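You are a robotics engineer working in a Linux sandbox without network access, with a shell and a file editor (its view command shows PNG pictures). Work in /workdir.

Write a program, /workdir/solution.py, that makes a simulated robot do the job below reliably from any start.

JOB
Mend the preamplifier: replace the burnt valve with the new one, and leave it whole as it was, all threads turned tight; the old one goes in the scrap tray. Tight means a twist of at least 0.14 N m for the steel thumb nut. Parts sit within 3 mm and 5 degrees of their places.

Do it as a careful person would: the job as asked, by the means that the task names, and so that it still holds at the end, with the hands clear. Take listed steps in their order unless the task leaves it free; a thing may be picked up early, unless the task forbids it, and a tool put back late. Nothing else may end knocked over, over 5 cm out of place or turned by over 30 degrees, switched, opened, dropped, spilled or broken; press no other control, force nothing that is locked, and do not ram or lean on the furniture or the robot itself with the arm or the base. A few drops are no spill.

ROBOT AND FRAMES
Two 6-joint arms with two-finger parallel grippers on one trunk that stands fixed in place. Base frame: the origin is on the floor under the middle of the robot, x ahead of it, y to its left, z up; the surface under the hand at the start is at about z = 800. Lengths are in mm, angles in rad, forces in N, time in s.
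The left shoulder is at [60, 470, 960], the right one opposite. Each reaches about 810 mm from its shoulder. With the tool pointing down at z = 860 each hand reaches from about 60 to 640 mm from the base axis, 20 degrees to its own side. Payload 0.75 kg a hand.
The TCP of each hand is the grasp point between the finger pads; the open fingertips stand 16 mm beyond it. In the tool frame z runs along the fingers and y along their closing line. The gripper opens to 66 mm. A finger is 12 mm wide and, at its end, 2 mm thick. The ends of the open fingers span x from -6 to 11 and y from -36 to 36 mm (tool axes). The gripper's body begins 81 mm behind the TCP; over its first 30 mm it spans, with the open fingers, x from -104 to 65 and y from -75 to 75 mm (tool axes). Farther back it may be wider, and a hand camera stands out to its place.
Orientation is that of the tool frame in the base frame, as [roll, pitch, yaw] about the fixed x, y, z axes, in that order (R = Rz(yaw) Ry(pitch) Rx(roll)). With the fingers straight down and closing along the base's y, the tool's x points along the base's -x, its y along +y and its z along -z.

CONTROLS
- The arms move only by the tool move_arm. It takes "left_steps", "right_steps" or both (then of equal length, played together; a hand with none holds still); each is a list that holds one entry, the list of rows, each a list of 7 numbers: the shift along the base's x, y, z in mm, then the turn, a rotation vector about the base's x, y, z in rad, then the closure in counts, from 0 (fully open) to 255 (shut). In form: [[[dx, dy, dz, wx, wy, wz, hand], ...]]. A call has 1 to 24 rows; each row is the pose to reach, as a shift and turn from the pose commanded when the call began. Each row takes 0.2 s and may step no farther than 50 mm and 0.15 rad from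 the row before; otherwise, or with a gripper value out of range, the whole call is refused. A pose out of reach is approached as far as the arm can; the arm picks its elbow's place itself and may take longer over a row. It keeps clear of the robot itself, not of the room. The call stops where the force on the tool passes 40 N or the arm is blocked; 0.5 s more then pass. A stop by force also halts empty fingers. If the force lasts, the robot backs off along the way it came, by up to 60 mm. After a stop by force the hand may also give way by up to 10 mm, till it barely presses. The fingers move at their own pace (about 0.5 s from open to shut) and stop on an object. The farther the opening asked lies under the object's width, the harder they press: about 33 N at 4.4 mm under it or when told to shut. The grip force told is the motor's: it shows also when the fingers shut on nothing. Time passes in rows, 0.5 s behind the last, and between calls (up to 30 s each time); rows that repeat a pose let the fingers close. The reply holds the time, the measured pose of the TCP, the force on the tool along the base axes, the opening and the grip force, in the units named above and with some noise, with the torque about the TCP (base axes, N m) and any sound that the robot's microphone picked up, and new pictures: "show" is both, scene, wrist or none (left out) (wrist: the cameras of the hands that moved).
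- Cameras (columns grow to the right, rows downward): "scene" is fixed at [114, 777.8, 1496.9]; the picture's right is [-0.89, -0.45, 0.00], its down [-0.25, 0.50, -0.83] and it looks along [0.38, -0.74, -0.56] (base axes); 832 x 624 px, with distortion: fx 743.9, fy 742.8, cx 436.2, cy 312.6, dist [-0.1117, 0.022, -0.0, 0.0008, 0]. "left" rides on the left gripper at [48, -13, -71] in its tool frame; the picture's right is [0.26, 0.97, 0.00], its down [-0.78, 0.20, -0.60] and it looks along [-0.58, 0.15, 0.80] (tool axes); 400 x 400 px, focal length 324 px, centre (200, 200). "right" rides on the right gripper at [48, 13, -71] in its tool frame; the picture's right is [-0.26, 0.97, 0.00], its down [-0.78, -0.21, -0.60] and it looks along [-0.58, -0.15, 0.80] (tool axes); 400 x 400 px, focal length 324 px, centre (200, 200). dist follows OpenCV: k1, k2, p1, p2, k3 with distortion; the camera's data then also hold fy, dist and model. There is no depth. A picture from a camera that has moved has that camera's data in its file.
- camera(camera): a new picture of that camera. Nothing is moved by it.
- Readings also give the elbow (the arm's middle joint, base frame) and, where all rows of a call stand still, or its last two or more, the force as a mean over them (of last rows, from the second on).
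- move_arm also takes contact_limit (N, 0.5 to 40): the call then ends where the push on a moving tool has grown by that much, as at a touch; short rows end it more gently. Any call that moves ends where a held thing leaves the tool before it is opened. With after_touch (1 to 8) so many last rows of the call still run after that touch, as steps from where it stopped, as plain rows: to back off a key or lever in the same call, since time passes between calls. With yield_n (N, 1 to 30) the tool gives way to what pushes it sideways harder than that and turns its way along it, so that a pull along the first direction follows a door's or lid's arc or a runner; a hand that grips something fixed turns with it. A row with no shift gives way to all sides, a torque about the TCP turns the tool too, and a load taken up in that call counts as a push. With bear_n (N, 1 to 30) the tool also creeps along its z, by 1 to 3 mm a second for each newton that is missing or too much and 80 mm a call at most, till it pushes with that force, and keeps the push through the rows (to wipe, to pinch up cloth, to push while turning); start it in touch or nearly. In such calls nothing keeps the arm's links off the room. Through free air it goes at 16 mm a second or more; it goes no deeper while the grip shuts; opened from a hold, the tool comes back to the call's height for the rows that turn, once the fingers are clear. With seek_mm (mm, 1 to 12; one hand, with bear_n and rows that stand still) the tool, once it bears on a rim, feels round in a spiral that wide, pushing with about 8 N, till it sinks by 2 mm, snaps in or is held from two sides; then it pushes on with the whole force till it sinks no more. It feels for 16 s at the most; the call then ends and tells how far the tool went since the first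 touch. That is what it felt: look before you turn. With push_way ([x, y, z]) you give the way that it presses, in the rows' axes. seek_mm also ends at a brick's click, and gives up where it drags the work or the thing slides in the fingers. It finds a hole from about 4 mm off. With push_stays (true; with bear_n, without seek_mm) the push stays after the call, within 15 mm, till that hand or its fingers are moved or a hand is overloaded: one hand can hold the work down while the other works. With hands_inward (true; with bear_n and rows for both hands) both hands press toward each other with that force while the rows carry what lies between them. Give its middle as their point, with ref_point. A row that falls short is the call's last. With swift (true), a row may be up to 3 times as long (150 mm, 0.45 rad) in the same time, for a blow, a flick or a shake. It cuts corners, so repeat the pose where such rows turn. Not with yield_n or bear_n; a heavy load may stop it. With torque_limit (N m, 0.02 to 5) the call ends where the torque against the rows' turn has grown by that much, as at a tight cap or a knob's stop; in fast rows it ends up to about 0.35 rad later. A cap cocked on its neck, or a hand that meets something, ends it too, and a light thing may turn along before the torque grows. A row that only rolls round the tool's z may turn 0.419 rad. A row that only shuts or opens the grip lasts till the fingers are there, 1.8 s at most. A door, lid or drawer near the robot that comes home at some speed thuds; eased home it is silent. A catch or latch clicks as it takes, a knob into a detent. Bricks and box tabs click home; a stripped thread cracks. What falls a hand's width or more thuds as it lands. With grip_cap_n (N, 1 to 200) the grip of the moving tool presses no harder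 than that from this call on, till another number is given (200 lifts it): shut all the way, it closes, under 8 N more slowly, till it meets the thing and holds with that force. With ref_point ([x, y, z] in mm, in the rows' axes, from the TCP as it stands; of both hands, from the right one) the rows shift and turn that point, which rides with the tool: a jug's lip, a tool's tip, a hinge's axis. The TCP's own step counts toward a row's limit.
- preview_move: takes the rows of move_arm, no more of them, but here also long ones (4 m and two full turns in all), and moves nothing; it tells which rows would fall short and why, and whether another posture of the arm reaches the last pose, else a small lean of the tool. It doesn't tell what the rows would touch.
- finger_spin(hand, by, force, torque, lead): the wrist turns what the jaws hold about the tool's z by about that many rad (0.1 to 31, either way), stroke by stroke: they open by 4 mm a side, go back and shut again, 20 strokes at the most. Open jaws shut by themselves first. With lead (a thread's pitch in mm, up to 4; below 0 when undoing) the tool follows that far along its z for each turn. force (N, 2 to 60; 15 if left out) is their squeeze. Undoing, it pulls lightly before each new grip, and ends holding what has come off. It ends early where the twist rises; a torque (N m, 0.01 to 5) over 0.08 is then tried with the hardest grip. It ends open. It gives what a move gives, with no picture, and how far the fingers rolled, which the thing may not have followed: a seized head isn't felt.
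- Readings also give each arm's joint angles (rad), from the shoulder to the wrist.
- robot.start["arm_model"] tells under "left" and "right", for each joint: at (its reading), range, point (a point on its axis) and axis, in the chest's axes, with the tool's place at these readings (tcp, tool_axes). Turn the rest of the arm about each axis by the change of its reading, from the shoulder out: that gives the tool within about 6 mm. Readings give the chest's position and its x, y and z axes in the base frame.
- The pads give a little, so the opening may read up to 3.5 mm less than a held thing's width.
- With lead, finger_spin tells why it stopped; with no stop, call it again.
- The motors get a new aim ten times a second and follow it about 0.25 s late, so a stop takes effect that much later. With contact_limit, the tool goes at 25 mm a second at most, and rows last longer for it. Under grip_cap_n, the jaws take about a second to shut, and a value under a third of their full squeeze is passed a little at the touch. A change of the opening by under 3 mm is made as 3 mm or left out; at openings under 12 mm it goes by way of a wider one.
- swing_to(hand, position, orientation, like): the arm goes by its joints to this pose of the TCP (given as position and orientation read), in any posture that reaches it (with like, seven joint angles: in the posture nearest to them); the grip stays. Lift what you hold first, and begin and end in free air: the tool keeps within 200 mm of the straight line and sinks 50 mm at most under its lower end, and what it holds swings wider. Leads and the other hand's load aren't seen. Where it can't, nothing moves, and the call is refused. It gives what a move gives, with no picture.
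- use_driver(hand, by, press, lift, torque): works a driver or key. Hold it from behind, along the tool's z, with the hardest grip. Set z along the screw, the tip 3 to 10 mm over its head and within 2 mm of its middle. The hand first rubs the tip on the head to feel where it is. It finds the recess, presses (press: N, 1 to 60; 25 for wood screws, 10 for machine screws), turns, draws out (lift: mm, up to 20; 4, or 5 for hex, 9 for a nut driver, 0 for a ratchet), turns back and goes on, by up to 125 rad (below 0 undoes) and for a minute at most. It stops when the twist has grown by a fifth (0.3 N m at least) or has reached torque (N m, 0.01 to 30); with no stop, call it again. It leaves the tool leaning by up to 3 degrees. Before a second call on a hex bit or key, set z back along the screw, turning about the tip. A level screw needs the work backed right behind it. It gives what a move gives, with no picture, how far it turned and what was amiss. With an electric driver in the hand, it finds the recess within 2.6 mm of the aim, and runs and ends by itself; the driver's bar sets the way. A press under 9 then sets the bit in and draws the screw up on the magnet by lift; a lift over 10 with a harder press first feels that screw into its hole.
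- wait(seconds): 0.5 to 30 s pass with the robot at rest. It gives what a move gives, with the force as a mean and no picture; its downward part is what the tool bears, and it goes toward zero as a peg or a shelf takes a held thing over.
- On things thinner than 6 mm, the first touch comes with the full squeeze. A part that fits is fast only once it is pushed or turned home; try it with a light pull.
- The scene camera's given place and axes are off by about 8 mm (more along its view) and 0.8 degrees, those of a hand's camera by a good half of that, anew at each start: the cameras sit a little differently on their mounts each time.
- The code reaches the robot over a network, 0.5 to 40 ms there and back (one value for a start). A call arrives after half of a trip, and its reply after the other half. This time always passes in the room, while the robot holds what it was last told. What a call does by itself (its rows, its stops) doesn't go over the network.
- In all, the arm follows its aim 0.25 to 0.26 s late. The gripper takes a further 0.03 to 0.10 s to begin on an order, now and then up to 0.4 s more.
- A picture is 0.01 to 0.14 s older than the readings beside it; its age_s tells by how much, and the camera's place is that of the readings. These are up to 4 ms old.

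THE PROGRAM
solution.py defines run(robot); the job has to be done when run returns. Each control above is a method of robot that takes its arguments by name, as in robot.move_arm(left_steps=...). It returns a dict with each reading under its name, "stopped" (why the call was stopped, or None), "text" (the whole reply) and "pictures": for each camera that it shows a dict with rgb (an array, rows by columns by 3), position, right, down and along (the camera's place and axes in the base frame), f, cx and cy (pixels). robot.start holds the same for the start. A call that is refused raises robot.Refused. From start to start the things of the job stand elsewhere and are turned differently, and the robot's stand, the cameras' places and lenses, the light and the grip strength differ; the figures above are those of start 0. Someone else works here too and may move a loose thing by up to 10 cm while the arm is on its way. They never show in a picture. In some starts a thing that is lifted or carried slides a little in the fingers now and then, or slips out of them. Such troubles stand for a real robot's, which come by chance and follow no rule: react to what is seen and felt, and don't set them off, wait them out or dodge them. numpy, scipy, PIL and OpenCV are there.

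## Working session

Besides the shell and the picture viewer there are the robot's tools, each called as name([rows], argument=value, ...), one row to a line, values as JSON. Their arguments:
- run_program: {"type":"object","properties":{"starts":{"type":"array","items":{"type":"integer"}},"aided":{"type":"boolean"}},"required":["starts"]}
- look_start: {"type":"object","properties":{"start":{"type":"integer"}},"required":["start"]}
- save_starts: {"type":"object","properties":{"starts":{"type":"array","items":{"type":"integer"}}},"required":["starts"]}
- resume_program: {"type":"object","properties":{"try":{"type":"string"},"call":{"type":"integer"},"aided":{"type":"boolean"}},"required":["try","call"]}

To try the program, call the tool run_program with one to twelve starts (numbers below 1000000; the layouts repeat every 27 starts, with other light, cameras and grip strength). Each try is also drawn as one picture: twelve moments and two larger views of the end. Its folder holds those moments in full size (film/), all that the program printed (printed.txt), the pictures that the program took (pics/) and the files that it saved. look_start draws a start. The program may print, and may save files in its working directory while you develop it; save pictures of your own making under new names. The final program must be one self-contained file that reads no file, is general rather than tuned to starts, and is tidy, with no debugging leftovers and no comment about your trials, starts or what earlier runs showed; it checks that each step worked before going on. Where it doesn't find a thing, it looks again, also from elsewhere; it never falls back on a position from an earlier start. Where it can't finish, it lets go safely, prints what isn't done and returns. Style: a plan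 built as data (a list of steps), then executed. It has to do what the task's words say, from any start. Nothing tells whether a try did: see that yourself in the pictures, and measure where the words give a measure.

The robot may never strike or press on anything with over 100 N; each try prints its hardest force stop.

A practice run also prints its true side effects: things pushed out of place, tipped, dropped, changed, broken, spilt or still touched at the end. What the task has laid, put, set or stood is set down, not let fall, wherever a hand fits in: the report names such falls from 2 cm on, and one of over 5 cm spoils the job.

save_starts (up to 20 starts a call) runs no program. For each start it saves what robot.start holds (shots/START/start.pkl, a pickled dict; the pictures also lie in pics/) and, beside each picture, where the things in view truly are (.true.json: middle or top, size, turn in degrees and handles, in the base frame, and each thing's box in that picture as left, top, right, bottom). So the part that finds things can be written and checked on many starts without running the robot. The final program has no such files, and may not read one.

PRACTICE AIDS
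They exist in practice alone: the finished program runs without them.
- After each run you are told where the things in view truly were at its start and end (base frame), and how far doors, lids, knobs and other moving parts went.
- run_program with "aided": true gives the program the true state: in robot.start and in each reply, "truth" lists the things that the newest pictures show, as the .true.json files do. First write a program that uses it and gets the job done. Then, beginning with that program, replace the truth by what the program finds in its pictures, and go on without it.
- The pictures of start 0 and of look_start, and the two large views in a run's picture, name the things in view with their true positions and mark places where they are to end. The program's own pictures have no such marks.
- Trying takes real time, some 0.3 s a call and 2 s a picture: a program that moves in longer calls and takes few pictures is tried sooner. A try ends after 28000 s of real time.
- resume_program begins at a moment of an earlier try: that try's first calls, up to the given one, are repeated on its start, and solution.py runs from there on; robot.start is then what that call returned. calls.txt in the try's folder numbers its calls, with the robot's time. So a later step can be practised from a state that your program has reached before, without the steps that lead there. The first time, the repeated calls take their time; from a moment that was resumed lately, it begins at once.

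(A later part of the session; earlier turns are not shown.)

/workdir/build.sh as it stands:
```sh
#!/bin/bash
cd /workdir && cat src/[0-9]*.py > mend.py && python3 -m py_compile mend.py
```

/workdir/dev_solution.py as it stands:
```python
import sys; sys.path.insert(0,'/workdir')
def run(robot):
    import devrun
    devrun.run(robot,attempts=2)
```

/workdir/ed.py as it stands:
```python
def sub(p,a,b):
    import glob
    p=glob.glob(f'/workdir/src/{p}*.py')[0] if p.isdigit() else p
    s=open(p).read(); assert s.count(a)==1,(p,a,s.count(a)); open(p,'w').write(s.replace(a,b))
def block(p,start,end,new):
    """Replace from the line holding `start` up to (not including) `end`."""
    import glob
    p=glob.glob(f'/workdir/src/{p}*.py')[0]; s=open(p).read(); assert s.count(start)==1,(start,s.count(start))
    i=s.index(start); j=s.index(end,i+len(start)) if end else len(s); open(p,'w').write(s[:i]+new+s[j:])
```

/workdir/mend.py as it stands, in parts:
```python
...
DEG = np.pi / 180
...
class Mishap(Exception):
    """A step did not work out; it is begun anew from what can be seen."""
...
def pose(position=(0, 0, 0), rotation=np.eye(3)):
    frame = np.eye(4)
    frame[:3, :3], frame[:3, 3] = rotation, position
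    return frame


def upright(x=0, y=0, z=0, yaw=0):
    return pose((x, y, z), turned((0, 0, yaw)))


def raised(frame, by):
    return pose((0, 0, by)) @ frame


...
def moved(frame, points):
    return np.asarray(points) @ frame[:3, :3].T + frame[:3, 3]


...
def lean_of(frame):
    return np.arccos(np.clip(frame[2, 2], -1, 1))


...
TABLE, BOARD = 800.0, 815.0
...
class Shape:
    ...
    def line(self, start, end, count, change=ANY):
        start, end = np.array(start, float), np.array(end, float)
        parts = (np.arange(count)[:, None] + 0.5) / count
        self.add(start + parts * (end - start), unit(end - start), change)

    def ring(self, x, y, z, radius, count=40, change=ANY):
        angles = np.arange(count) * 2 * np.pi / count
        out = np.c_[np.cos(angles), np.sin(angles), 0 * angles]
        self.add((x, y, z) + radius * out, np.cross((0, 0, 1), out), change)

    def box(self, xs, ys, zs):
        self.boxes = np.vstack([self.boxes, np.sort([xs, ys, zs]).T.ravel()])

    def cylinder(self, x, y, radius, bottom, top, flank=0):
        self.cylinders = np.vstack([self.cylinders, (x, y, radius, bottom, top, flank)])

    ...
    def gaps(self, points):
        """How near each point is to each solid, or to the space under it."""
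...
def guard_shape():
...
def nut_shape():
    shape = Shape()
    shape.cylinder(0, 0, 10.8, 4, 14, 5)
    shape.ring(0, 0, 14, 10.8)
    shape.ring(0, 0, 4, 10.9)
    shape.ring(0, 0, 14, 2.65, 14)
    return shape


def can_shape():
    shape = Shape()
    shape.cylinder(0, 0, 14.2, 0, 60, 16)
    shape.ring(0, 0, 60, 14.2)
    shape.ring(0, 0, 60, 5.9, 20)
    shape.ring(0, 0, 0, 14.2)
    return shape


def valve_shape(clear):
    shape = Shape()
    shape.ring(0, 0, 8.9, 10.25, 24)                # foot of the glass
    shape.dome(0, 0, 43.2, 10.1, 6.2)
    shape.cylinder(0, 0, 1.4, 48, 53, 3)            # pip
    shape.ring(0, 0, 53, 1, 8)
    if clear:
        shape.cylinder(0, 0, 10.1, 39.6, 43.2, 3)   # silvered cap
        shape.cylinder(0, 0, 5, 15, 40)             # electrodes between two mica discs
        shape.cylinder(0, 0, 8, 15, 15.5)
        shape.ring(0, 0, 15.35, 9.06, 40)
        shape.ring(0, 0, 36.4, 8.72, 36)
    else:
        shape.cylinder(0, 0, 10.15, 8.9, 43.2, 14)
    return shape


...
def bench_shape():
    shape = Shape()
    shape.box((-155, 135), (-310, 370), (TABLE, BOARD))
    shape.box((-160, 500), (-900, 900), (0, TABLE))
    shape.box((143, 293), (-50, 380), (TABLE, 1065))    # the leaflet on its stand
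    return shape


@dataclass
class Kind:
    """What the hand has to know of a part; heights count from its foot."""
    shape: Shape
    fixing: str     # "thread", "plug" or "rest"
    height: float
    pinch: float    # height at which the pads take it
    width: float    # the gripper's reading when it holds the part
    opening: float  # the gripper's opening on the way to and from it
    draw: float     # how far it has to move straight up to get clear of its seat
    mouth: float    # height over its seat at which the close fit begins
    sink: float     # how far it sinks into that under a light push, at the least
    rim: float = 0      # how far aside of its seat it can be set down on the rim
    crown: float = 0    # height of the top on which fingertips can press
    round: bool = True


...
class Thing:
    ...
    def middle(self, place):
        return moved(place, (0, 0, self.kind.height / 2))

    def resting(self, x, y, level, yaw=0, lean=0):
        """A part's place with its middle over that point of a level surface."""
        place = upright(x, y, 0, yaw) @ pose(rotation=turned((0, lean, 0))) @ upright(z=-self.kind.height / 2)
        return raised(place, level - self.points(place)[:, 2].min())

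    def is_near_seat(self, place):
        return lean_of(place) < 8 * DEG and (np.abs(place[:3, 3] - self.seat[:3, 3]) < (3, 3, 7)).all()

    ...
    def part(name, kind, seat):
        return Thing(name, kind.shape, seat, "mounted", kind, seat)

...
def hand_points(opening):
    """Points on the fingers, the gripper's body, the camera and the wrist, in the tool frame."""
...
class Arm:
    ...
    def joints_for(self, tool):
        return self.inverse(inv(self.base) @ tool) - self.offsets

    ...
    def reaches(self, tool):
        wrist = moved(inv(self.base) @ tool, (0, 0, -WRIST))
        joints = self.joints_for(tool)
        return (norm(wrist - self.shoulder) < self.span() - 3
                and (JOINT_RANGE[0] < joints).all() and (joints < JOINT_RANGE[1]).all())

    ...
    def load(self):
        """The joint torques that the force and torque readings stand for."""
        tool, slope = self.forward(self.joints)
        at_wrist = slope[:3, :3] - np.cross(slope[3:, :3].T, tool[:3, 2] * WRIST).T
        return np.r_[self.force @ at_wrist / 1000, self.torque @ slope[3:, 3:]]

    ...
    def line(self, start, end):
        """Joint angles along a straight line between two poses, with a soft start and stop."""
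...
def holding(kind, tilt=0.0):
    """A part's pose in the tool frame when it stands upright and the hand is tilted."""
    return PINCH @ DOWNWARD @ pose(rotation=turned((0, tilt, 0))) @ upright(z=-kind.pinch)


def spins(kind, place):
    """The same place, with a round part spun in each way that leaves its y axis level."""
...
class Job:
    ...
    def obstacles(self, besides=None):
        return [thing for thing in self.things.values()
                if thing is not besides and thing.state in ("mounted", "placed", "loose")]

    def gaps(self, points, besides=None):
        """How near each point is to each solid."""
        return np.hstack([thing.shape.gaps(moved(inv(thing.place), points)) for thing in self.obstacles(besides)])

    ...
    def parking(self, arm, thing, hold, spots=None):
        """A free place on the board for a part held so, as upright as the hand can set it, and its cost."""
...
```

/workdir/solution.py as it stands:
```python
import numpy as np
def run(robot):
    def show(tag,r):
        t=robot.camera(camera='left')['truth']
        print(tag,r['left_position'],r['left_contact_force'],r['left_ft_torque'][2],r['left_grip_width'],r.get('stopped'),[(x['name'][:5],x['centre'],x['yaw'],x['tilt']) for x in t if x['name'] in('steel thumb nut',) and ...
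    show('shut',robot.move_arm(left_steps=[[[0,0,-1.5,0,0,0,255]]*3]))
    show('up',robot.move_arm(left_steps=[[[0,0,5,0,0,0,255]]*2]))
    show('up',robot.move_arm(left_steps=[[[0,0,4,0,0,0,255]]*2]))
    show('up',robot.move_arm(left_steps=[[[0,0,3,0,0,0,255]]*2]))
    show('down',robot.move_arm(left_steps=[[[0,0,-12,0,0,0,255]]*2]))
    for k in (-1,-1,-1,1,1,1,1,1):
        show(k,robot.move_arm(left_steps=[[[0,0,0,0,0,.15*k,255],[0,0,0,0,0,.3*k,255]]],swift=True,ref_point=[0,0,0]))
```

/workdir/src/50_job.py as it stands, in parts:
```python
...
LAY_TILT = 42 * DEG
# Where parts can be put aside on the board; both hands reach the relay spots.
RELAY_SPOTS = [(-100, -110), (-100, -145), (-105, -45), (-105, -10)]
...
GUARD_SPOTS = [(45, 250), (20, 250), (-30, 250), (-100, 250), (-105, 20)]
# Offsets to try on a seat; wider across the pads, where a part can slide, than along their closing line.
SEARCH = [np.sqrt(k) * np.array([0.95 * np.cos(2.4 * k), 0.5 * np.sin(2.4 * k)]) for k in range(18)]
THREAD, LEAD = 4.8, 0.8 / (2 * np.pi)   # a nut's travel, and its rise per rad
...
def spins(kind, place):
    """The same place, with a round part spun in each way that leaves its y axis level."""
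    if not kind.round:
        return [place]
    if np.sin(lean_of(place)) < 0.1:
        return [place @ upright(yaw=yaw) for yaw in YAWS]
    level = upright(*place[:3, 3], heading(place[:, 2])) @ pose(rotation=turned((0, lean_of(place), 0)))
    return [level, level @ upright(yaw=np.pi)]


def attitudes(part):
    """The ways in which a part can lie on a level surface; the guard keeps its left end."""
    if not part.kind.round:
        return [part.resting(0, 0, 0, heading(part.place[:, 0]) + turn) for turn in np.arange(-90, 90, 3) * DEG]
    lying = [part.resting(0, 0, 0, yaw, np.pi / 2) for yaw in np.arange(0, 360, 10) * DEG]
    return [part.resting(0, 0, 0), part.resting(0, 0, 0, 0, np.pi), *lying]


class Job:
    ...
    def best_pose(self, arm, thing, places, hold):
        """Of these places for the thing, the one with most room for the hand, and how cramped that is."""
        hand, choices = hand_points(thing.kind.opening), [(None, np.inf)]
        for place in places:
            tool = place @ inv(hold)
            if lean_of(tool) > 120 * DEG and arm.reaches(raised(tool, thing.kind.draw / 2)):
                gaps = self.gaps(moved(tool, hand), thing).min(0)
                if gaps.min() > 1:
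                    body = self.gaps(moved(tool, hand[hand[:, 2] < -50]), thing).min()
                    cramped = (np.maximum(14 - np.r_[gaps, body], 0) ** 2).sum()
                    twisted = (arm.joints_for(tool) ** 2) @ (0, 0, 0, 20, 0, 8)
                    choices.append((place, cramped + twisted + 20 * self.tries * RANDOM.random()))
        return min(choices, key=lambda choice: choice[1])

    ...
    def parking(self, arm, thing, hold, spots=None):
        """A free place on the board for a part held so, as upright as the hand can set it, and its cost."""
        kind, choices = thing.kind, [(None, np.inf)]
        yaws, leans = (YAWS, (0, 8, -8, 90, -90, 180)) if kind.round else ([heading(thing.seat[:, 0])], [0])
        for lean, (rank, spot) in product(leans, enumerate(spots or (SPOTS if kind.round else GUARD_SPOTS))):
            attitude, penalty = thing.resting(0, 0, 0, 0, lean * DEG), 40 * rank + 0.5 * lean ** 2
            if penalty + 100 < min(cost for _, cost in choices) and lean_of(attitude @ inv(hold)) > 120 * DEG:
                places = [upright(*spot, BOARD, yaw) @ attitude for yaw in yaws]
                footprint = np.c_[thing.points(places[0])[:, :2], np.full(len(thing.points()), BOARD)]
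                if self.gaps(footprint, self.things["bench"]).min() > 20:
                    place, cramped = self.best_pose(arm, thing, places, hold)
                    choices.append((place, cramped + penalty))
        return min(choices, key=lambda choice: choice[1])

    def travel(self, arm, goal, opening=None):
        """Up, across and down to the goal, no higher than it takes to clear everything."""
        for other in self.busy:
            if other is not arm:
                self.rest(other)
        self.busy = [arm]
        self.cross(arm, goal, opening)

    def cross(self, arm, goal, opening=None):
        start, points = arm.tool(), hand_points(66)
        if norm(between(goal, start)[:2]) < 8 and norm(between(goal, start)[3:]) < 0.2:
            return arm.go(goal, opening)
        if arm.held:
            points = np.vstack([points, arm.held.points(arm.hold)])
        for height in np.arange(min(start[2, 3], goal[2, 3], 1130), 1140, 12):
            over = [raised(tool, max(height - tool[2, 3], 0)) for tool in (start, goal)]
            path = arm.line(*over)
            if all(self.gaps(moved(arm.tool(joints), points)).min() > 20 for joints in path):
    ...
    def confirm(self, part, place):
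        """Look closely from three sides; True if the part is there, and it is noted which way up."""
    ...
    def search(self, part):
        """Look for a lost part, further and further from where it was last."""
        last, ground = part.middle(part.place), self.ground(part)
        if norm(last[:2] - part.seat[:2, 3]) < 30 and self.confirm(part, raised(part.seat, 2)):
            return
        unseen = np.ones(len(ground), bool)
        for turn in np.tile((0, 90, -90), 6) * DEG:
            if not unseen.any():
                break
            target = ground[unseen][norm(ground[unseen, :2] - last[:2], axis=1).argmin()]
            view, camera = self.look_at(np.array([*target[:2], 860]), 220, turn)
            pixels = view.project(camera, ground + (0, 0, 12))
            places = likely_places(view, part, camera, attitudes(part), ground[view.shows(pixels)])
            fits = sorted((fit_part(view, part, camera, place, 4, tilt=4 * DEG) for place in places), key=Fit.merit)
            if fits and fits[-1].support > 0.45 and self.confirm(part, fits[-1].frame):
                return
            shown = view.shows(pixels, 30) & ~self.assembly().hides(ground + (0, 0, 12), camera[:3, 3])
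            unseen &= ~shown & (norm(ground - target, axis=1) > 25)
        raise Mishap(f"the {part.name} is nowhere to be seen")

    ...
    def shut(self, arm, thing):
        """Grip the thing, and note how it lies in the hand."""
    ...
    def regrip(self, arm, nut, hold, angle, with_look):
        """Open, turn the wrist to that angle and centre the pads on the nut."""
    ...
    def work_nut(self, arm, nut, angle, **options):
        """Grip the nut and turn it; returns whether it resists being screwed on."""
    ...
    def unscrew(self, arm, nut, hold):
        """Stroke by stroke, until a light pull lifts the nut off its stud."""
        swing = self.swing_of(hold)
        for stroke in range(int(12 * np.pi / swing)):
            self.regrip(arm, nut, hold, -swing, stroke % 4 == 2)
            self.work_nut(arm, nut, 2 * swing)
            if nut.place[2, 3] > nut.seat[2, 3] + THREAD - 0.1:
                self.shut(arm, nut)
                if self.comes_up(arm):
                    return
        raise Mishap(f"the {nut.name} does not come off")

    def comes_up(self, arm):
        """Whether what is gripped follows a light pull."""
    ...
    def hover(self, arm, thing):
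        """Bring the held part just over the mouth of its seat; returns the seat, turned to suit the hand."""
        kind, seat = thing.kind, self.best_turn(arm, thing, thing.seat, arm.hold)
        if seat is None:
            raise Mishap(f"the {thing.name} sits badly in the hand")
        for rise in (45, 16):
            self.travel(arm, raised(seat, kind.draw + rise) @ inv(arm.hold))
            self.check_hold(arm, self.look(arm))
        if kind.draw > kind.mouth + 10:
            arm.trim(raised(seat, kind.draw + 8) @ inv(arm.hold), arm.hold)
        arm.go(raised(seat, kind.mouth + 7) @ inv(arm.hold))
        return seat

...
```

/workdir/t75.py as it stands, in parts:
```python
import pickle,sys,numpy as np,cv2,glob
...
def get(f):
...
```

```bash
cd /workdir; sed -n 83,176p runs/041_start13/trace.txt | cut -c1-175 | grep -v "sight\|trim\|pull"; sed -n 207,222p runs/041_start13/trace.txt | cut -c1-175 | grep -v "sight\|trim"; ls runs/041_start13/ov/*.search runs/038*/ov/*.search runs/039*/ov/*.search runs/040*/ov/*.search 2>/dev/null | tr '\n' ' '; cat ba.py
```

```text
 425   654 TRIAL new valve
 428   662   thing 0.62 123 [ 5.7 -0.   0.2 -0.   0.   0. ] mid [ -82.2 -209.8  846.7] lean 0 
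 430   664   thing 0.52 126 [ 0.4  0.  -0.3 -0.   0.   0. ] mid [ -81.8 -209.8  846.4] lean 0 
 441   676   take new valve left pinch [ -81.5 -208.8  842.7] yaw -34 tilt 13 [-6.6 12.9 -2.4] 29.7 [([410.0, -45.0, 846.0], 90.0, 0)]
 442   677   shut new valve left pinch [ -81.5 -209.5  843. ] yaw -34 tilt 13 [ 0.5 -1.   0.6] 19.0 
 443   678   lift new valve left pinch [ -82.9 -208.   861.5] yaw -34 tilt 13 [ 1.5 -2.4 -7.1] 19.0 
 444   684    ! heard: thud
 444   684 MISHAP DEV DROP
 451   693   likely 2.3 [([12.0, -237.0, 825.0], 90)] [([-38.0, -56.0, 871.0], 90)]
 455   707   thing 0.14 134 [ 1.8 -4.4 -0.1 -0.   0.  -0.2] mid [   0.9 -234.   825.2] lean 90 [([-38.0, -56.0, 871.0], 90)]
 455   707   thing 0.2 146 [ 2.5 -4.7 -0.4 -0.7  0.8 -1.1] mid [   1.9 -234.8  824.4] lean 91 [([-38.0, -56.0, 871.0], 90)]
 459   719   likely 2.3 [([18.0, 103.0, 886.0], 180)] [([-38.0, -56.0, 871.0], 90)]
 462   728   thing 0.3 138 [-6.   2.1  0.1 -0.1  1.7  0. ] mid [  8.8 100.7 886. ] lean 178 [([-38.0, -56.0, 871.0], 90)]
 462   728   thing 0.22 96 [-6.2  2.  -0.4 -0.8 -0.8 -0. ] mid [  9.  101.  885.5] lean 1 [([-38.0, -56.0, 871.0], 90)]
 465   735   thing 0.13 138 [-1.7  3.2 -0.   0.5  0.1  0. ] mid [ 13.8 102.1 885.9] lean 179 [([-38.0, -56.0, 871.0], 90)]
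 465   735   thing 0.13 97 [-0.9  3.9 -0.3 -0.8 -0.5 -0. ] mid [ 14.4 102.9 885.6] lean 1 [([-38.0, -56.0, 871.0], 90)]
 467   738   likely 1.9 [([-38.0, -57.0, 870.0], 90)] [([-38.0, -56.0, 871.0], 90)]
 469   745   thing 0.3 138 [-6.8  0.6 -0.1  0.9  0.2 -0. ] mid [-44.3 -42.8 885.8] lean 178 [([-38.0, -56.0, 871.0], 90)]
 469   745   thing 0.28 99 [-7.  -0.6 -0.3 -0.1  0.4  0. ] mid [-44.2 -44.4 885.6] lean 2 [([-38.0, -56.0, 871.0], 90)]
 472   752   thing 0.37 138 [-1.5 -4.8  0.5 -0.4  1.4  0. ] mid [-39.5 -48.8 886.4] lean 178 [([-38.0, -56.0, 871.0], 90)]
 472   752   thing 0.35 104 [-1.  -4.3  0.2  0.2 -0.4 -0. ] mid [-38.6 -48.2 886.1] lean 1 [([-38.0, -56.0, 871.0], 90)]
 475   763   thing 0.34 139 [-2.6 -8.2 -0.2 -0.5 -0.5  0. ] mid [-41.8 -57.2 886.2] lean 178 [([-38.0, -56.0, 871.0], 90)]
 475   763   thing 0.25 106 [-1.9  9.9  0.4  0.9  0.8  0. ] mid [-39.  -34.3 886.3] lean 3 [([-38.0, -56.0, 871.0], 90)]
 478   769   likely 2.3 [([-10.0, -217.0, 825.0], 90)] [([-38.0, -56.0, 871.0], 90)]
 480   774   thing 0.14 138 [-5.6  1.8 -0.2 -0.2  0.7 -0. ] mid [ 21.  -42.3 885.5] lean 179 [([-38.0, -56.0, 871.0], 90)]
 480   774   thing 0.14 98 [-3.9  0.6 -0.2 -0.1 -0.1 -0. ] mid [ 23.  -43.3 885.6] lean 1 [([-38.0, -56.0, 871.0], 90)]
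 482   779   likely 2.7 [([18.0, -202.0, 825.0], 90)] [([-38.0, -56.0, 871.0], 90)]
 485   788   thing 0.07 135 [ 4.  -7.2  0.4  0.3  0.5  0.8] mid [  1.9 -40.3 870. ] lean 90 [([-38.0, -56.0, 871.0], 90)]
 485   788   thing 0.17 148 [ 3.9 -9.2  0.8 -0.3 -0.5 -0.6] mid [  1.9 -42.2 870.4] lean 89 [([-38.0, -56.0, 871.0], 90)]
 487   793   likely 2.3 [([-38.0, -57.0, 870.0], 90)] [([-38.0, -56.0, 871.0], 90)]
 489   800   thing 0.49 141 [ 0.5 -0.1  0.4  0.1  0.   0.3] mid [-37.7 -56.5 870. ] lean 90 [([-38.0, -56.0, 871.0], 90)]
 489   800   thing 0.54 143 [-0.4 -0.9  0.5 -2.1 -0.   0.4] mid [-38.3 -57.2 871.1] lean 88 [([-38.0, -56.0, 871.0], 90)]
 492   807   thing 0.46 143 [-0.7 -0.7 -0.4 -0.2 -0.  -0.2] mid [-38.3 -57.1 869.5] lean 90 [([-38.0, -56.0, 871.0], 90)]
 492   807   thing 0.47 147 [ 1.2  0.5 -0.1 -1.2 -0.1 -1.1] mid [-37.6 -56.7 871.5] lean 87 [([-38.0, -56.0, 871.0], 90)]
 495   817   thing 0.54 149 [1.1 1.2 0.6 1.1 0.  1.4] mid [-37.9 -56.  870.6] lean 89 [([-38.0, -56.0, 871.0], 90)]
 495   817   thing 0.33 136 [-1.3  4.5  0.3  0.1  0.1  1. ] mid [-38.4 -52.2 871.8] lean 87 [([-38.0, -56.0, 871.0], 90)]
 495   817 MISHAP no hand can get at the new valve
 500   824 MISHAP no hand can get at the new valve
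 503   828 TRIAL can
 505   832   thing 0.74 111 [-0.  -0.3  0.   0.  -0.   0. ] mid [-27.5 187.9 845.1] lean 0 
 507   833   thing 0.66 111 [0.2 0.  0.3 0.  0.  0. ] mid [-27.3 187.9 845.4] lean 0 
 514   841   take can left pinch [-28.1 188.3 861.3] yaw 11 tilt 0 [-2.3  1.5 -0.7] 44.0 [([438.0, 355.0, 845.0], -63.0, 0)]
 515   842   shut can left pinch [-28.  188.7 861.4] yaw 11 tilt 0 [-0.9  0.1  0.1] 27.1 
 516   844   lift can left pinch [-29.9 189.2 924.3] yaw 11 tilt 1 [ 0.7  0.1 -7.8] 27.1 
 519   855    ! heard: thud, thud
 519   855 MISHAP DEV DROP
 520   856    ! heard: thud, thud
 526   863   likely 1.6 [([112.0, 72.0, 845.0], 180)] [([-308.0, 147.0, 14.0], 90)]
 528   867   thing 0.18 70 [ 1.1  4.9  0.1 -0.   0.   0. ] mid [131.8 119.6 828.3] lean 92 [([-308.0, 147.0, 14.0], 90)]
 528   867   thing 0.18 70 [ 1.1  4.9  0.1  0.1 -0.  -0. ] mid [131.8 119.6 828.4] lean 88 [([-308.0, 147.0, 14.0], 90)]
 531   874   likely 1.6 [([105.0, 242.0, 829.0], 90)] [([-308.0, 147.0, 14.0], 90)]
 534   882   thing 0.74 107 [ 1.6 12.9  0.1  2.7 -0.3  2.3] mid [127.9 329.7 827.9] lean 92 [([-308.0, 147.0, 14.0], 90)]
 534   882   thing 0.66 89 [ 2.7 12.5  0.2  2.4 -0.3  2. ] mid [126.8 329.6 830.7] lean 88 [([-308.0, 147.0, 14.0], 90)]
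 537   889   thing 0.46 94 [-0.1  3.5 -0.2 -0.   0.  -0.4] mid [127.6 333.2 827.8] lean 92 [([-308.0, 147.0, 14.0], 90)]
 537   889   thing 0.47 114 [ 0.3  4.1 -0.4  0.   0.  -0.3] mid [127.3 333.7 830.2] lean 88 [([-308.0, 147.0, 14.0], 90)]
 541   901   thing 0.4 114 [-0.7 -1.  -0.2  0.5 -0.  -0.1] mid [126.8 332.2 827.3] lean 93 [([-308.0, 147.0, 14.0], 90)]
 541   901   thing 0.63 94 [-0.8 -5.6  0.  -0.7  0.1  0.2] mid [126.4 328.1 829.9] lean 89 [([-308.0, 147.0, 14.0], 90)]
 541   901 MISHAP no hand can get at the can
 547   911 MISHAP no hand can get at the can
 550   915 TRIAL right nut
 552   919   thing 0.59 85 [-1.5 -0.5  0.3  0.  -0.  -0. ] mid [-76.9 250.3 822.5] lean 0 
 554   921   thing 0.8 85 [-0.8 -0.2  0.7 -0.  -0.  -0. ] mid [-77.7 250.1 823.2] lean 0 
 557   924   take right nut left pinch [-77.8 249.6 828.1] yaw -4 tilt 8 [-5.1  0.2 -0.1] 31.0 [([408.0, 476.0, 822.0], 161.0, 0), ([385.0, 415.0, 822.0], -4.0, 0)]
 558   925   shut right nut left pinch [-77.7 249.7 828.1] yaw -4 tilt 8 [ 1.3 -1.1 -0.5] 20.8 
 559   926   lift right nut left pinch [-79.2 250.3 847.9] yaw -5 tilt 8 [ 0.5 -1.3 -8.5] 20.8 
 603  1000 TRIAL guard
 606  1007   thing 0.16 211 [ 6.7 -0.5  0.1  0.   0.  -1. ] mid [ 49.4 242.3 822.9] lean 0 
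 606  1007 MISHAP the guard is not where it was
 614  1021   likely 2.6 [([110.0, 259.0, 824.0], 0)] [([110.0, 258.0, 823.0], 0)]
 616  1026   thing 0.87 337 [-0.1  0.2  0.1  0.1  0.6  0.1] mid [108.5 259.5 823.4] lean 1 [([110.0, 258.0, 823.0], 0)]
 618  1031   thing 0.94 281 [-0.3  0.1  0.3  0.3 -0.3  0.2] mid [108.2 259.6 823.7] lean 1 [([110.0, 258.0, 823.0], 0)]
 621  1041   thing 0.93 283 [ 0.4 -0.  -0.3  0.1 -1.1 -0. ] mid [108.4 259.5 823.4] lean 0 [([110.0, 258.0, 823.0], 0)]
 621  1041 MISHAP no hand can get at the guard
 627  1052 MISHAP no hand can get at the guard
runs/038_start18/ov/0094.search runs/038_start18/ov/0105.search runs/041_start13/ov/0326.search runs/041_start13/ov/0451.search runs/041_start13/ov/0459.search runs/041_start13/ov/0467.search runs/041_start13/ov/0478.search runs/041_start13/ov/0482.search runs/041_start13/ov/0487.search runs/041_start13/ov/0526.search runs/041_start13/ov/0531.search runs/041_start13/ov/0614.search import numpy as np,cv2
from mend import *
def adjust(views,make,p0,sig,camsig=(.4,.4,.4,.002,.002,.002),reaches=(4,3,3,2,2,2,1.5),quiet=False):
    """views: (View, camera in shape frame). make(p)->Shape with a fixed number of edges."""
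    names=list(p0); p=np.array([p0[k] for k in names],float); s=np.array([sig.get(k,sig['*']) for k in names]); cams=[c.copy() for v,c in views]; n=len(p)
    mk=lambda q:make(dict(zip(names,q)))
    for reach in reaches:
        H=np.diag(1/s**2); g=(np.array([p0[k] for k in names])-p)/s**2; keep=[]; sup=[]
        sh=mk(p); shs=[mk(p+.01*e) for e in np.eye(n)]
        for (v,c0),c in zip(views,cams):
            o=Outline(v,sh,c)
            if o.count<8: keep.append(None); continue
            E=sh.edges_from(c[:3,3])[:,:3]; idx=np.array([np.argmin(norm(E-q,axis=1)) for q in o.points])
            off,w=o.offsets(reach); A=o.sensitivity()
            B=np.stack([((v.project(c,t.edges_from(c[:3,3])[idx,:3])-o.pixels)*o.normals).sum(1)/.01 for t in shs],1)
            tr=w/(1+(off/(.4*reach))**2)**2; P=np.diag(1/np.array(camsig)**2); 
            AA=A.T@(tr[:,None]*A)+P; AB=A.T@(tr[:,None]*B); ga=A.T@(tr*off)-P@between(c,c0)
            H+=B.T@(tr[:,None]*B)-AB.T@solve(AA,AB); g+=B.T@(tr*off)-AB.T@solve(AA,ga); keep.append((AA,AB,ga)); sup.append(np.mean(w*(abs(off)<1)))
        d=solve(H,g); p=p+d
        cams=[c if k is None else nudged(c,solve(k[0],k[2]-k[1]@d)) for c,k in zip(cams,keep)]
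    sd=np.sqrt(np.diag(inv(H)))
    if not quiet: print({k:(round(float(a),2),round(float(b),2)) for k,a,b in zip(names,p,sd)}); print('support',np.round(sup,2))
    return dict(zip(names,p)),cams
def draw(v,sh,c,centre,r,size=320):
    im=(255*(np.clip(np.exp(v.tone)-25,0,255)[...,::-1]/255.)**.75).astype(np.uint8); q=v.project(c,np.array(centre,float)).astype(int)
    im=cv2.copyMakeBorder(im,200,200,200,200,0); im=cv2.resize(im[q[1]+200-r:q[1]+200+r,q[0]+200-r:q[0]+200+r],(size,size),interpolation=cv2.INTER_LANCZOS4)
    o=Outline(v,sh,c)
    if o.count:
        off,w=o.offsets(2)
        for p,d,ww in zip(o.pixels,off,w): cv2.circle(im,tuple(np.round((p-q+r)*size/2/r*16-8).astype(int)),18,(0,255,0) if ww>0 and abs(d)<1 else (0,0,255),-1,cv2.LINE_AA,4)
    return im
def sheet(ims,cols,out='v/a.png'):
    while len(ims)%cols: ims.append(ims[0]*0)
    cv2.imwrite(out,np.vstack([np.hstack(ims[i:i+cols]) for i in range(0,len(ims),cols)]))
```

```bash
cd /workdir; cat > t76.py <<'F'
import pickle,numpy as np
import mend as M
from mend import *
np.set_printoptions(precision=1,suppress=True,linewidth=200)
n,i,job=pickle.load(open('runs/037_start13/state_6.pkl','rb'))
job.things=pickle.load(open('runs/041_start13/ov/0487.search','rb'))['things']; job.tries=0
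v=job.things['new valve']; v.place=pickle.load(open('runs/041_start13/ov/0495.pkl','rb'))['frame']; print(v.place, v.middle(v.place))
for arm in job.arms:
  for way in (1,-1):
    for tilt in (0,30,-30,44,-44):
        hold=holding(v.kind,way*lean_of(v.place)+tilt*DEG)
        for k,place in enumerate(spins(v.kind,v.place)):
            tool=place@inv(hold)
            if lean_of(tool)>120*DEG:
                g=job.gaps(moved(tool,hand_points(30)),v); print(arm.side,way,tilt,k,round(lean_of(tool)/DEG),arm.reaches(raised(tool,4)),g.min().round(1),g.min(0).argmin(),round(job.parking(arm,v,hold)[1]) if job.parking(arm,v,hold)[0] is not None else None)
print([(t.name,len(t.shape.boxes),len(t.shape.cylinders)) for t in job.obstacles(v)])
F
python3 t76.py; python3 - <<'F'
import json,glob
for f in sorted(glob.glob('/workdir/shots/*/pics/*scene.true.json'))[:30]:
    T=json.load(open(f)); T=T if isinstance(T,list) else T['things']
    g=[t for t in T if t['name']=='valve guard']; l=[t for t in T if 'leaflet' in t['name']]
    if g and l: print(f.split('/')[3],[round(a-b) for a,b in zip(l[0]['centre'],g[0]['centre'])],l[0].get('size'),l[0]['yaw'],l[0].get('tilt'),end=' | ')
F
```

```text
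[[ -0.   -1.   -0.  -36.8]
 [  0.   -0.    1.  -82.5]
 [ -1.   -0.    0.  870.1]
 [  0.    0.    0.    1. ]] [-37.9 -56.  870.6]
left 1 0 0 179 True 0.0 8 4366
left 1 30 0 149 False 0.0 8 4422
left 1 -30 0 151 True 0.0 10 234
left 1 44 0 135 False 0.0 8 4468
left 1 -44 0 137 True 0.0 10 182
left -1 0 1 179 True 0.0 10 4369
left -1 30 1 149 True 0.0 10 273
left -1 -30 1 151 False 0.0 8 4402
left -1 44 1 135 True 0.0 10 136
left -1 -44 1 137 False 0.0 8 4449
right 1 0 0 179 False 0.0 8 None
right 1 30 0 149 False 0.0 8 4447
right 1 -30 0 151 False 0.0 10 292
right 1 44 0 135 True 0.0 8 4466
right 1 -44 0 137 False 0.0 10 241
right -1 0 1 179 False 0.0 10 None
right -1 30 1 149 False 0.0 10 280
right -1 -30 1 151 False 0.0 8 4465
right -1 44 1 135 False 0.0 10 274
right -1 -44 1 137 True 0.0 8 4462
[('amplifier', 6, 13), ('left nut', 0, 1), ('right nut', 0, 1), ('guard', 15, 0), ('can', 0, 1), ('holder', 0, 1), ('tray', 4, 0), ('stand', 1, 0), ('bench', 3, 0)]
10 [253, 145, 0] [420.0, 193.0, 265.0] -89.0 0 | 11 [248, 133, 0] [420.0, 193.0, 265.0] -91.0 0 | 12 [240, 165, 0] [420.0, 193.0, 265.0] -90.0 0 | 13 [249, 144, 0] [420.0, 193.0, 265.0] -90.0 0 | 14 [244, 171, 0] [420.0, 193.0, 265.0] -90.0 0 | 15 [240, 165, 0] [420.0, 193.0, 265.0] -90.0 0 | 16 [240, 165, 0] [420.0, 193.0, 265.0] -90.0 0 | 18 [254, 157, 0] [420.0, 193.0, 265.0] -89.0 0 | 19 [240, 165, 0] [420.0, 193.0, 265.0] -90.0 0 | 22 [250, 154, 0] [420.0, 193.0, 265.0] -90.0 0 | 23 [240, 165, 0] [420.0, 193.0, 265.0] -90.0 0 | 25 [255, 160, 0] [420.0, 193.0, 265.0] -89.0 0 | 26 [249, 155, 0] [420.0, 193.0, 265.0] -89.0 0 | 4 [243, 165, 0] [420.0, 193.0, 265.0] -90.0 0 | 5 [256, 132, 0] [420.0, 193.0, 265.0] -92.0 0 | 6 [257, 152, 0] [420.0, 193.0, 265.0] -93.0 0 | 8 [258, 141, 0] [420.0, 193.0, 265.0] -95.0 0 |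 
```

```bash
cd /workdir; python3 t75.py 041_start13:489r,489,495r,534r,534 041_start13:373r,373,373B,360r,360
```

```text
(no output)
```

View /workdir/v/a.png

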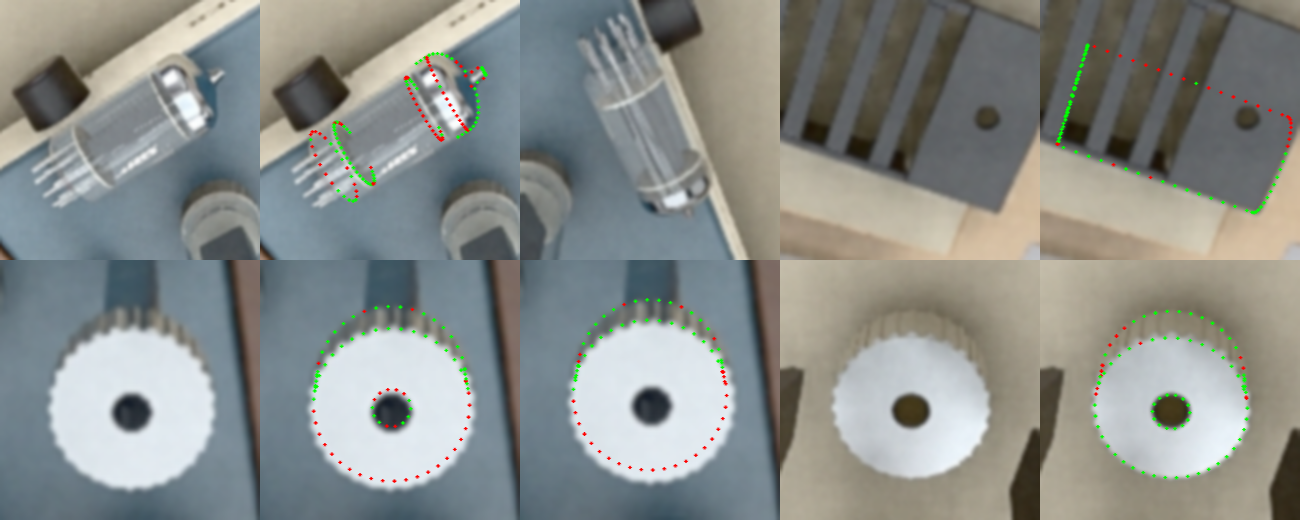

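```bash
cd /workdir; cp -r src src_043; cat > e.py <<'F'
from ed import *
# models
sub('20','''    shape.ring(0, 0, 14, 2.65, 14)
    return shape''','''    shape.cylinder(0, 0, 7, 0, 4, 2)                # boss
    shape.ring(0, 0, 0, 7, 24)
    for z in (0, 14):
        shape.ring(0, 0, z, 2.65, 14)
    return shape''')
sub('20','''    shape.ring(0, 0, 0, 14.2)
''','''    shape.ring(0, 0, 0, 14.2)
    shape.ring(0, 0, 0, 12.8, 20)
''')
sub('20','''    shape.ring(0, 0, 8.9, 10.25, 24)                # foot of the glass
''','''    for angle in np.arange(10) * np.pi / 5:         # pins
        shape.line(*(moved(upright(yaw=angle), (5.9, 0, z)) for z in (1, 7)), 3)
    shape.cylinder(0, 0, 10, 8.4, 9.2)              # foot of the glass
    shape.ring(0, 0, 8.9, 10.25, 24)
''')
sub('20','''    shape.box((143, 293), (-50, 380), (TABLE, 1065))    # the leaflet on its stand
''','''    for rise in range(0, 265, 38):                  # the leaflet leans back on its stand
        shape.box((138 + 0.73 * rise, 380), (-90, 390), (TABLE, TABLE + rise + 38))
''')
block('20','    rim: float = 0 ','@dataclass\nclass Thing','''    porch: tuple    # x and greatest y of the place by way of which it leaves and enters the amplifier
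    rim: float = 0      # how far aside of its seat it can be set down on the rim
    crown: float = 0    # height of the top on which fingertips can press
    round: bool = True


NUT = Kind(nut_shape(), "thread", 14, 12, 20.2, 31, 11, 11, 3, (0, 150), rim=5)
GUARD = Kind(guard_shape(), "rest", 17, 12, 51.2, 66, 13, 12.7, 5, (5, 250), round=False)
CAN = Kind(can_shape(), "plug", 60, 46, 27.1, 44, 55, 7.2, 3, (-75, 0), crown=60)
OLD_VALVE = Kind(valve_shape(clear=False), "plug", 53, 34, 19.1, 34, 8, 7.4, 1.3, (-70, 0))
NEW_VALVE = Kind(valve_shape(clear=True), "plug", 53, 24, 19.1, 30, 8, 7.4, 1.3, (-70, 0), rim=5, crown=51)


''')
# parking
block('50','# Where parts can be put aside','# Offsets to try','''# Where parts can be put aside on the board, the best places first; both hands reach the relay spots.
RELAY_SPOTS = [(-95, -110), (-95, -145), (-98, -45), (-98, -10)]
LEFT_SPOTS = [(-62, 185), (-62, 315), (62, 185), (62, 315), (-62, 250), (-105, 220), (-105, 280), (-105, 150)]
SPOTS = {
    "thread": [*LEFT_SPOTS, *RELAY_SPOTS, (20, -220)],
    "plug": [(-95, 50), (-95, 110), *LEFT_SPOTS, *RELAY_SPOTS, (20, -220)],
    "rest": [(5, 250), (35, 250), (-30, 250), (65, 250), (-100, 250), (-105, 20)],
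}
''')
sub('50','enumerate(spots or (SPOTS if kind.round else GUARD_SPOTS))','enumerate(spots or SPOTS[kind.fixing])')
sub('50','''        self.busy = [arm]
        self.cross(arm, goal, opening)

    def cross(self, arm, goal, opening=None):
''','''        self.busy = [arm]
        if arm.held:
            x, side = arm.held.kind.porch
            near, far = sorted((tool @ arm.hold for tool in (arm.tool(), goal)), key=arm.held.off_seat)
            porch = pose((x, np.clip(far[1, 3], -side, side), near[2, 3]), near[:3, :3])
            if arm.held.off_seat(near) < 20 < arm.held.off_seat(far):
                self.cross(arm, porch @ inv(arm.hold))
        self.cross(arm, goal, opening)

    def cross(self, arm, goal, opening=None):
        """Up, across and down to the goal, no higher than it takes to clear everything."""
''')
sub('50','''        """Up, across and down to the goal, no higher than it takes to clear everything."""
        for other in self.busy:''','''        """Go to the goal with the other arm at rest; a part is carried over the amplifier as little as can be."""
        for other in self.busy:''')
sub('20','''    def is_near_seat(self, place):''','''    def off_seat(self, place):
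        return norm(place[:2, 3] - self.seat[:2, 3])

    def is_near_seat(self, place):''')
sub('20','''(np.abs(place[:3, 3] - self.seat[:3, 3]) < (3, 3, 7)).all()''','''self.off_seat(place) < 3.5 and abs(place[2, 3] - self.seat[2, 3]) < 7.5''')
sub('50','for rise in (45, 16):','for rise in (30, 14):')
# grasps of lying parts
sub('50','''    """The same place, with a round part spun in each way that leaves its y axis level."""''','''    """The same place, with a round part spun in each way that leaves its y axis about level."""''')
sub('50','''    return [level, level @ upright(yaw=np.pi)]''','''    return [level @ upright(yaw=(half + roll) * DEG) for half in (0, 180) for roll in (0, -11, 11, -22, 22)]''')
sub('50','''twisted = (arm.joints_for(tool) ** 2) @ (0, 0, 0, 20, 0, 8)''','''twisted = (arm.joints_for(tool) ** 2) @ (0, 0, 0, 20, 0, 8) + 500 * tool[2, 1] ** 2''')
# nuts
block('50','        for stroke in range(int(12 * np.pi / swing)):\n            self.regrip(arm, nut, hold, -swing','        raise Mishap(f"the {nut.name} does not come off")','''        for stroke in range(int(12 * np.pi / swing)):
            if nut.place[2, 3] > nut.seat[2, 3] + THREAD - 0.1 or nut.state == "placed" and not stroke:
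                self.shut(arm, nut)
                if self.comes_up(arm):
                    return
            self.regrip(arm, nut, hold, -swing, stroke % 4 == 2)
            self.work_nut(arm, nut, 2 * swing, torque_limit=0.3)
''')
sub('50','self.confirm(part, raised(part.seat, 2))','self.confirm(part, raised(part.seat, 4))')
sub('50','''    return [part.resting(0, 0, 0), part.resting(0, 0, 0, 0, np.pi), *lying]''','''    return [part.resting(0, 0, 0), part.resting(0, 0, 0, 0, np.pi), *lying]''')
F
python3 e.py && ./build.sh && cp dev_solution.py solution.py; grep -n "def rest" -A3 src/50_job.py
```

```text
134:    def rest(self, arm):
135-        self.cross(arm, arm.base @ upright(300, 440 * arm.sign, 1130) @ DOWNWARD)
136-
137-    # Finding things.
```

run_program(starts=[0,9,18], aided=true)

```text
start 0: the program ran to its end; ended at 1142 s after 750 calls; force stops 0; side effects: none; picture: runs/045_start0/film.png
truly, at the start (base frame, mm): valve guard middle [440.0, 115.0, 933.0], turned -90.0 degrees; tall valve middle [440.0, 165.0, 898.0], turned -90.0 degrees; tall valve middle [440.0, 65.0, 898.0], turned -90.0 degrees; new valve middle [360.0, -95.0, 846.0], turned 90.0 degrees; screening can middle [440.0, 115.0, 891.0], turned -90.0 degrees; steel thumb nut middle [440.0, 205.0, 949.0], turned -90.0 degrees; steel thumb nut middle [440.0, 25.0, 949.0], turned -90.0 degrees; burnt valve middle [440.0, 115.0, 889.0], turned -90.0 degrees; scrap tray top [450.0, -124.0, 819.0], turned 130.0 degrees; preamplifier chassis middle [464.0, 115.0, 884.0], turned -90.0 degrees; scrap tray middle [450.0, -124.0, 828.0], turned 130.0 degrees; repair board middle [430.0, 145.0, 813.0], turned -90.0 degrees
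truly, at the end (base frame, mm): valve guard middle [446.0, 112.0, 933.0], turned -89.0 degrees; tall valve middle [446.0, 162.0, 898.0], turned -89.0 degrees; tall valve middle [447.0, 62.0, 898.0], turned -89.0 degrees; new valve middle [447.0, 112.0, 889.0], turned 121.0 degrees; screening can middle [447.0, 112.0, 891.0], turned -91.0 degrees; steel thumb nut middle [446.0, 202.0, 949.0], turned 19.0 degrees; steel thumb nut middle [448.0, 22.0, 949.0], turned 10.0 degrees; burnt valve middle [454.0, -134.0, 829.0], turned -121.0 degrees; map sheet middle [400.0, -580.0, 800.0], its own corners [[505.0, -431.0, 800.0], [295.0, -431.0, 800.0], [295.0, -728.0, 800.0], [505.0, -728.0, 800.0]], 100% lying open
truly, parts that move: label printer print key slides from 0 (shut) to 3 (open) mm: -0 at the start, -0 to -0 on the way, -0 at the end; label printer z key slides from 0 (shut) to 3 (open) mm: -0 at the start, -0 to -0 on the way, -0 at the end; label printer r key slides from 0 (shut) to 3 (open) mm: -0 at the start, -0 to -0 on the way, -0 at the end
put_on left nut: the left nut is not where it was
DONE
calls 750 time 1141.9 real 1398

start 9: the program ran to its end; ended at 888 s after 597 calls; force stops 0; side effects: none; picture: runs/045_start9/film.png
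truly, at the start (base frame, mm): valve guard middle [390.0, 215.0, 933.0], turned -90.0 degrees; tall valve middle [390.0, 265.0, 898.0], turned -90.0 degrees; tall valve middle [390.0, 165.0, 898.0], turned -90.0 degrees; new valve middle [310.0, 5.0, 846.0], turned 90.0 degrees; screening can middle [390.0, 215.0, 891.0], turned -90.0 degrees; steel thumb nut middle [390.0, 305.0, 949.0], turned -90.0 degrees; burnt valve middle [390.0, 215.0, 889.0], turned -90.0 degrees; map sheet middle [350.0, -480.0, 800.0], its own corners [[455.0, -331.0, 800.0], [245.0, -331.0, 800.0], [245.0, -628.0, 800.0], [455.0, -628.0, 800.0]], 100% lying open; preamplifier chassis middle [414.0, 215.0, 884.0], turned -90.0 degrees; repair board middle [380.0, 245.0, 813.0], turned -90.0 degrees; magnifying glass middle [585.0, -565.0, 809.0], turned 177.0 degrees
truly, at the end (base frame, mm): valve guard middle [392.0, 215.0, 933.0], turned -91.0 degrees; tall valve middle [393.0, 265.0, 898.0], turned -91.0 degrees; tall valve middle [391.0, 165.0, 898.0], turned -91.0 degrees; new valve middle [392.0, 215.0, 889.0], turned 89.0 degrees; screening can middle [392.0, 215.0, 891.0], turned -93.0 degrees; steel thumb nut middle [393.0, 305.0, 949.0], turned -32.0 degrees; steel thumb nut middle [390.0, 125.0, 949.0], turned -144.0 degrees; burnt valve middle [299.0, -87.0, 829.0], turned -36.0 degrees; scrap tray top [297.0, -91.0, 819.0], turned -76.0 degrees; map sheet middle [350.0, -480.0, 800.0], its own corners [[455.0, -331.0, 800.0], [245.0, -331.0, 800.0], [245.0, -628.0, 800.0], [455.0, -628.0, 800.0]], 100% lying open; preamplifier chassis middle [416.0, 215.0, 884.0], turned -91.0 degrees; repair board middle [380.0, 245.0, 813.0], turned -90.0 degrees; preamplifier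 leaflet middle [644.0, 380.0, 933.0], turned -93.0 degrees; magnifying glass middle [585.0, -565.0, 809.0], turned 177.0 degrees; box tag middle [600.0, -435.0, 800.0], turned -95.0 degrees
DONE
calls 597 time 887.6 real 1175

start 18: the program ran to its end; ended at 954 s after 607 calls; force stops 0; side effects: none; picture: runs/045_start18/film.png
truly, at the start (base frame, mm): valve guard middle [390.0, 15.0, 933.0], turned -90.0 degrees; tall valve middle [390.0, 65.0, 898.0], turned -90.0 degrees; tall valve middle [390.0, -35.0, 898.0], turned -90.0 degrees; new valve middle [310.0, -195.0, 846.0], turned 90.0 degrees; screening can middle [390.0, 15.0, 891.0], turned -90.0 degrees; steel thumb nut middle [390.0, 105.0, 949.0], turned -90.0 degrees; steel thumb nut middle [390.0, -75.0, 949.0], turned -90.0 degrees; burnt valve middle [390.0, 15.0, 889.0], turned -90.0 degrees; scrap tray top [413.0, -198.0, 819.0], turned 71.0 degrees; preamplifier chassis middle [414.0, 15.0, 884.0], turned -90.0 degrees; repair board middle [380.0, 45.0, 813.0], turned -90.0 degrees; scrap tray middle [413.0, -198.0, 828.0], turned 71.0 degrees; preamplifier leaflet middle [644.0, 172.0, 933.0], turned -89.0 degrees
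truly, at the end (base frame, mm): valve guard middle [393.0, 15.0, 933.0], turned -91.0 degrees; tall valve middle [393.0, 66.0, 898.0], turned -90.0 degrees; tall valve middle [392.0, -34.0, 898.0], turned -90.0 degrees; new valve middle [393.0, 15.0, 889.0], turned 89.0 degrees; screening can middle [393.0, 16.0, 891.0], turned -91.0 degrees; steel thumb nut middle [393.0, 106.0, 949.0], turned -154.0 degrees; steel thumb nut middle [392.0, -74.0, 949.0], turned -43.0 degrees; burnt valve middle [409.0, -200.0, 829.0], turned -74.0 degrees; scrap tray top [413.0, -198.0, 819.0], turned 71.0 degrees; scrap tray middle [413.0, -198.0, 828.0], turned 71.0 degrees; map sheet middle [350.0, -680.0, 800.0], its own corners [[455.0, -531.0, 800.0], [245.0, -531.0, 800.0], [245.0, -828.0, 800.0], [455.0, -828.0, 800.0]], 100% lying open; loan card middle [580.0, 450.0, 801.0], turned -180.0 degrees; booklet middle [600.0, -410.0, 803.0], turned -97.0 degrees; booklet middle [600.0, -410.0, 801.0], turned -86.0 degrees
DONE
calls 607 time 953.6 real 1172
```

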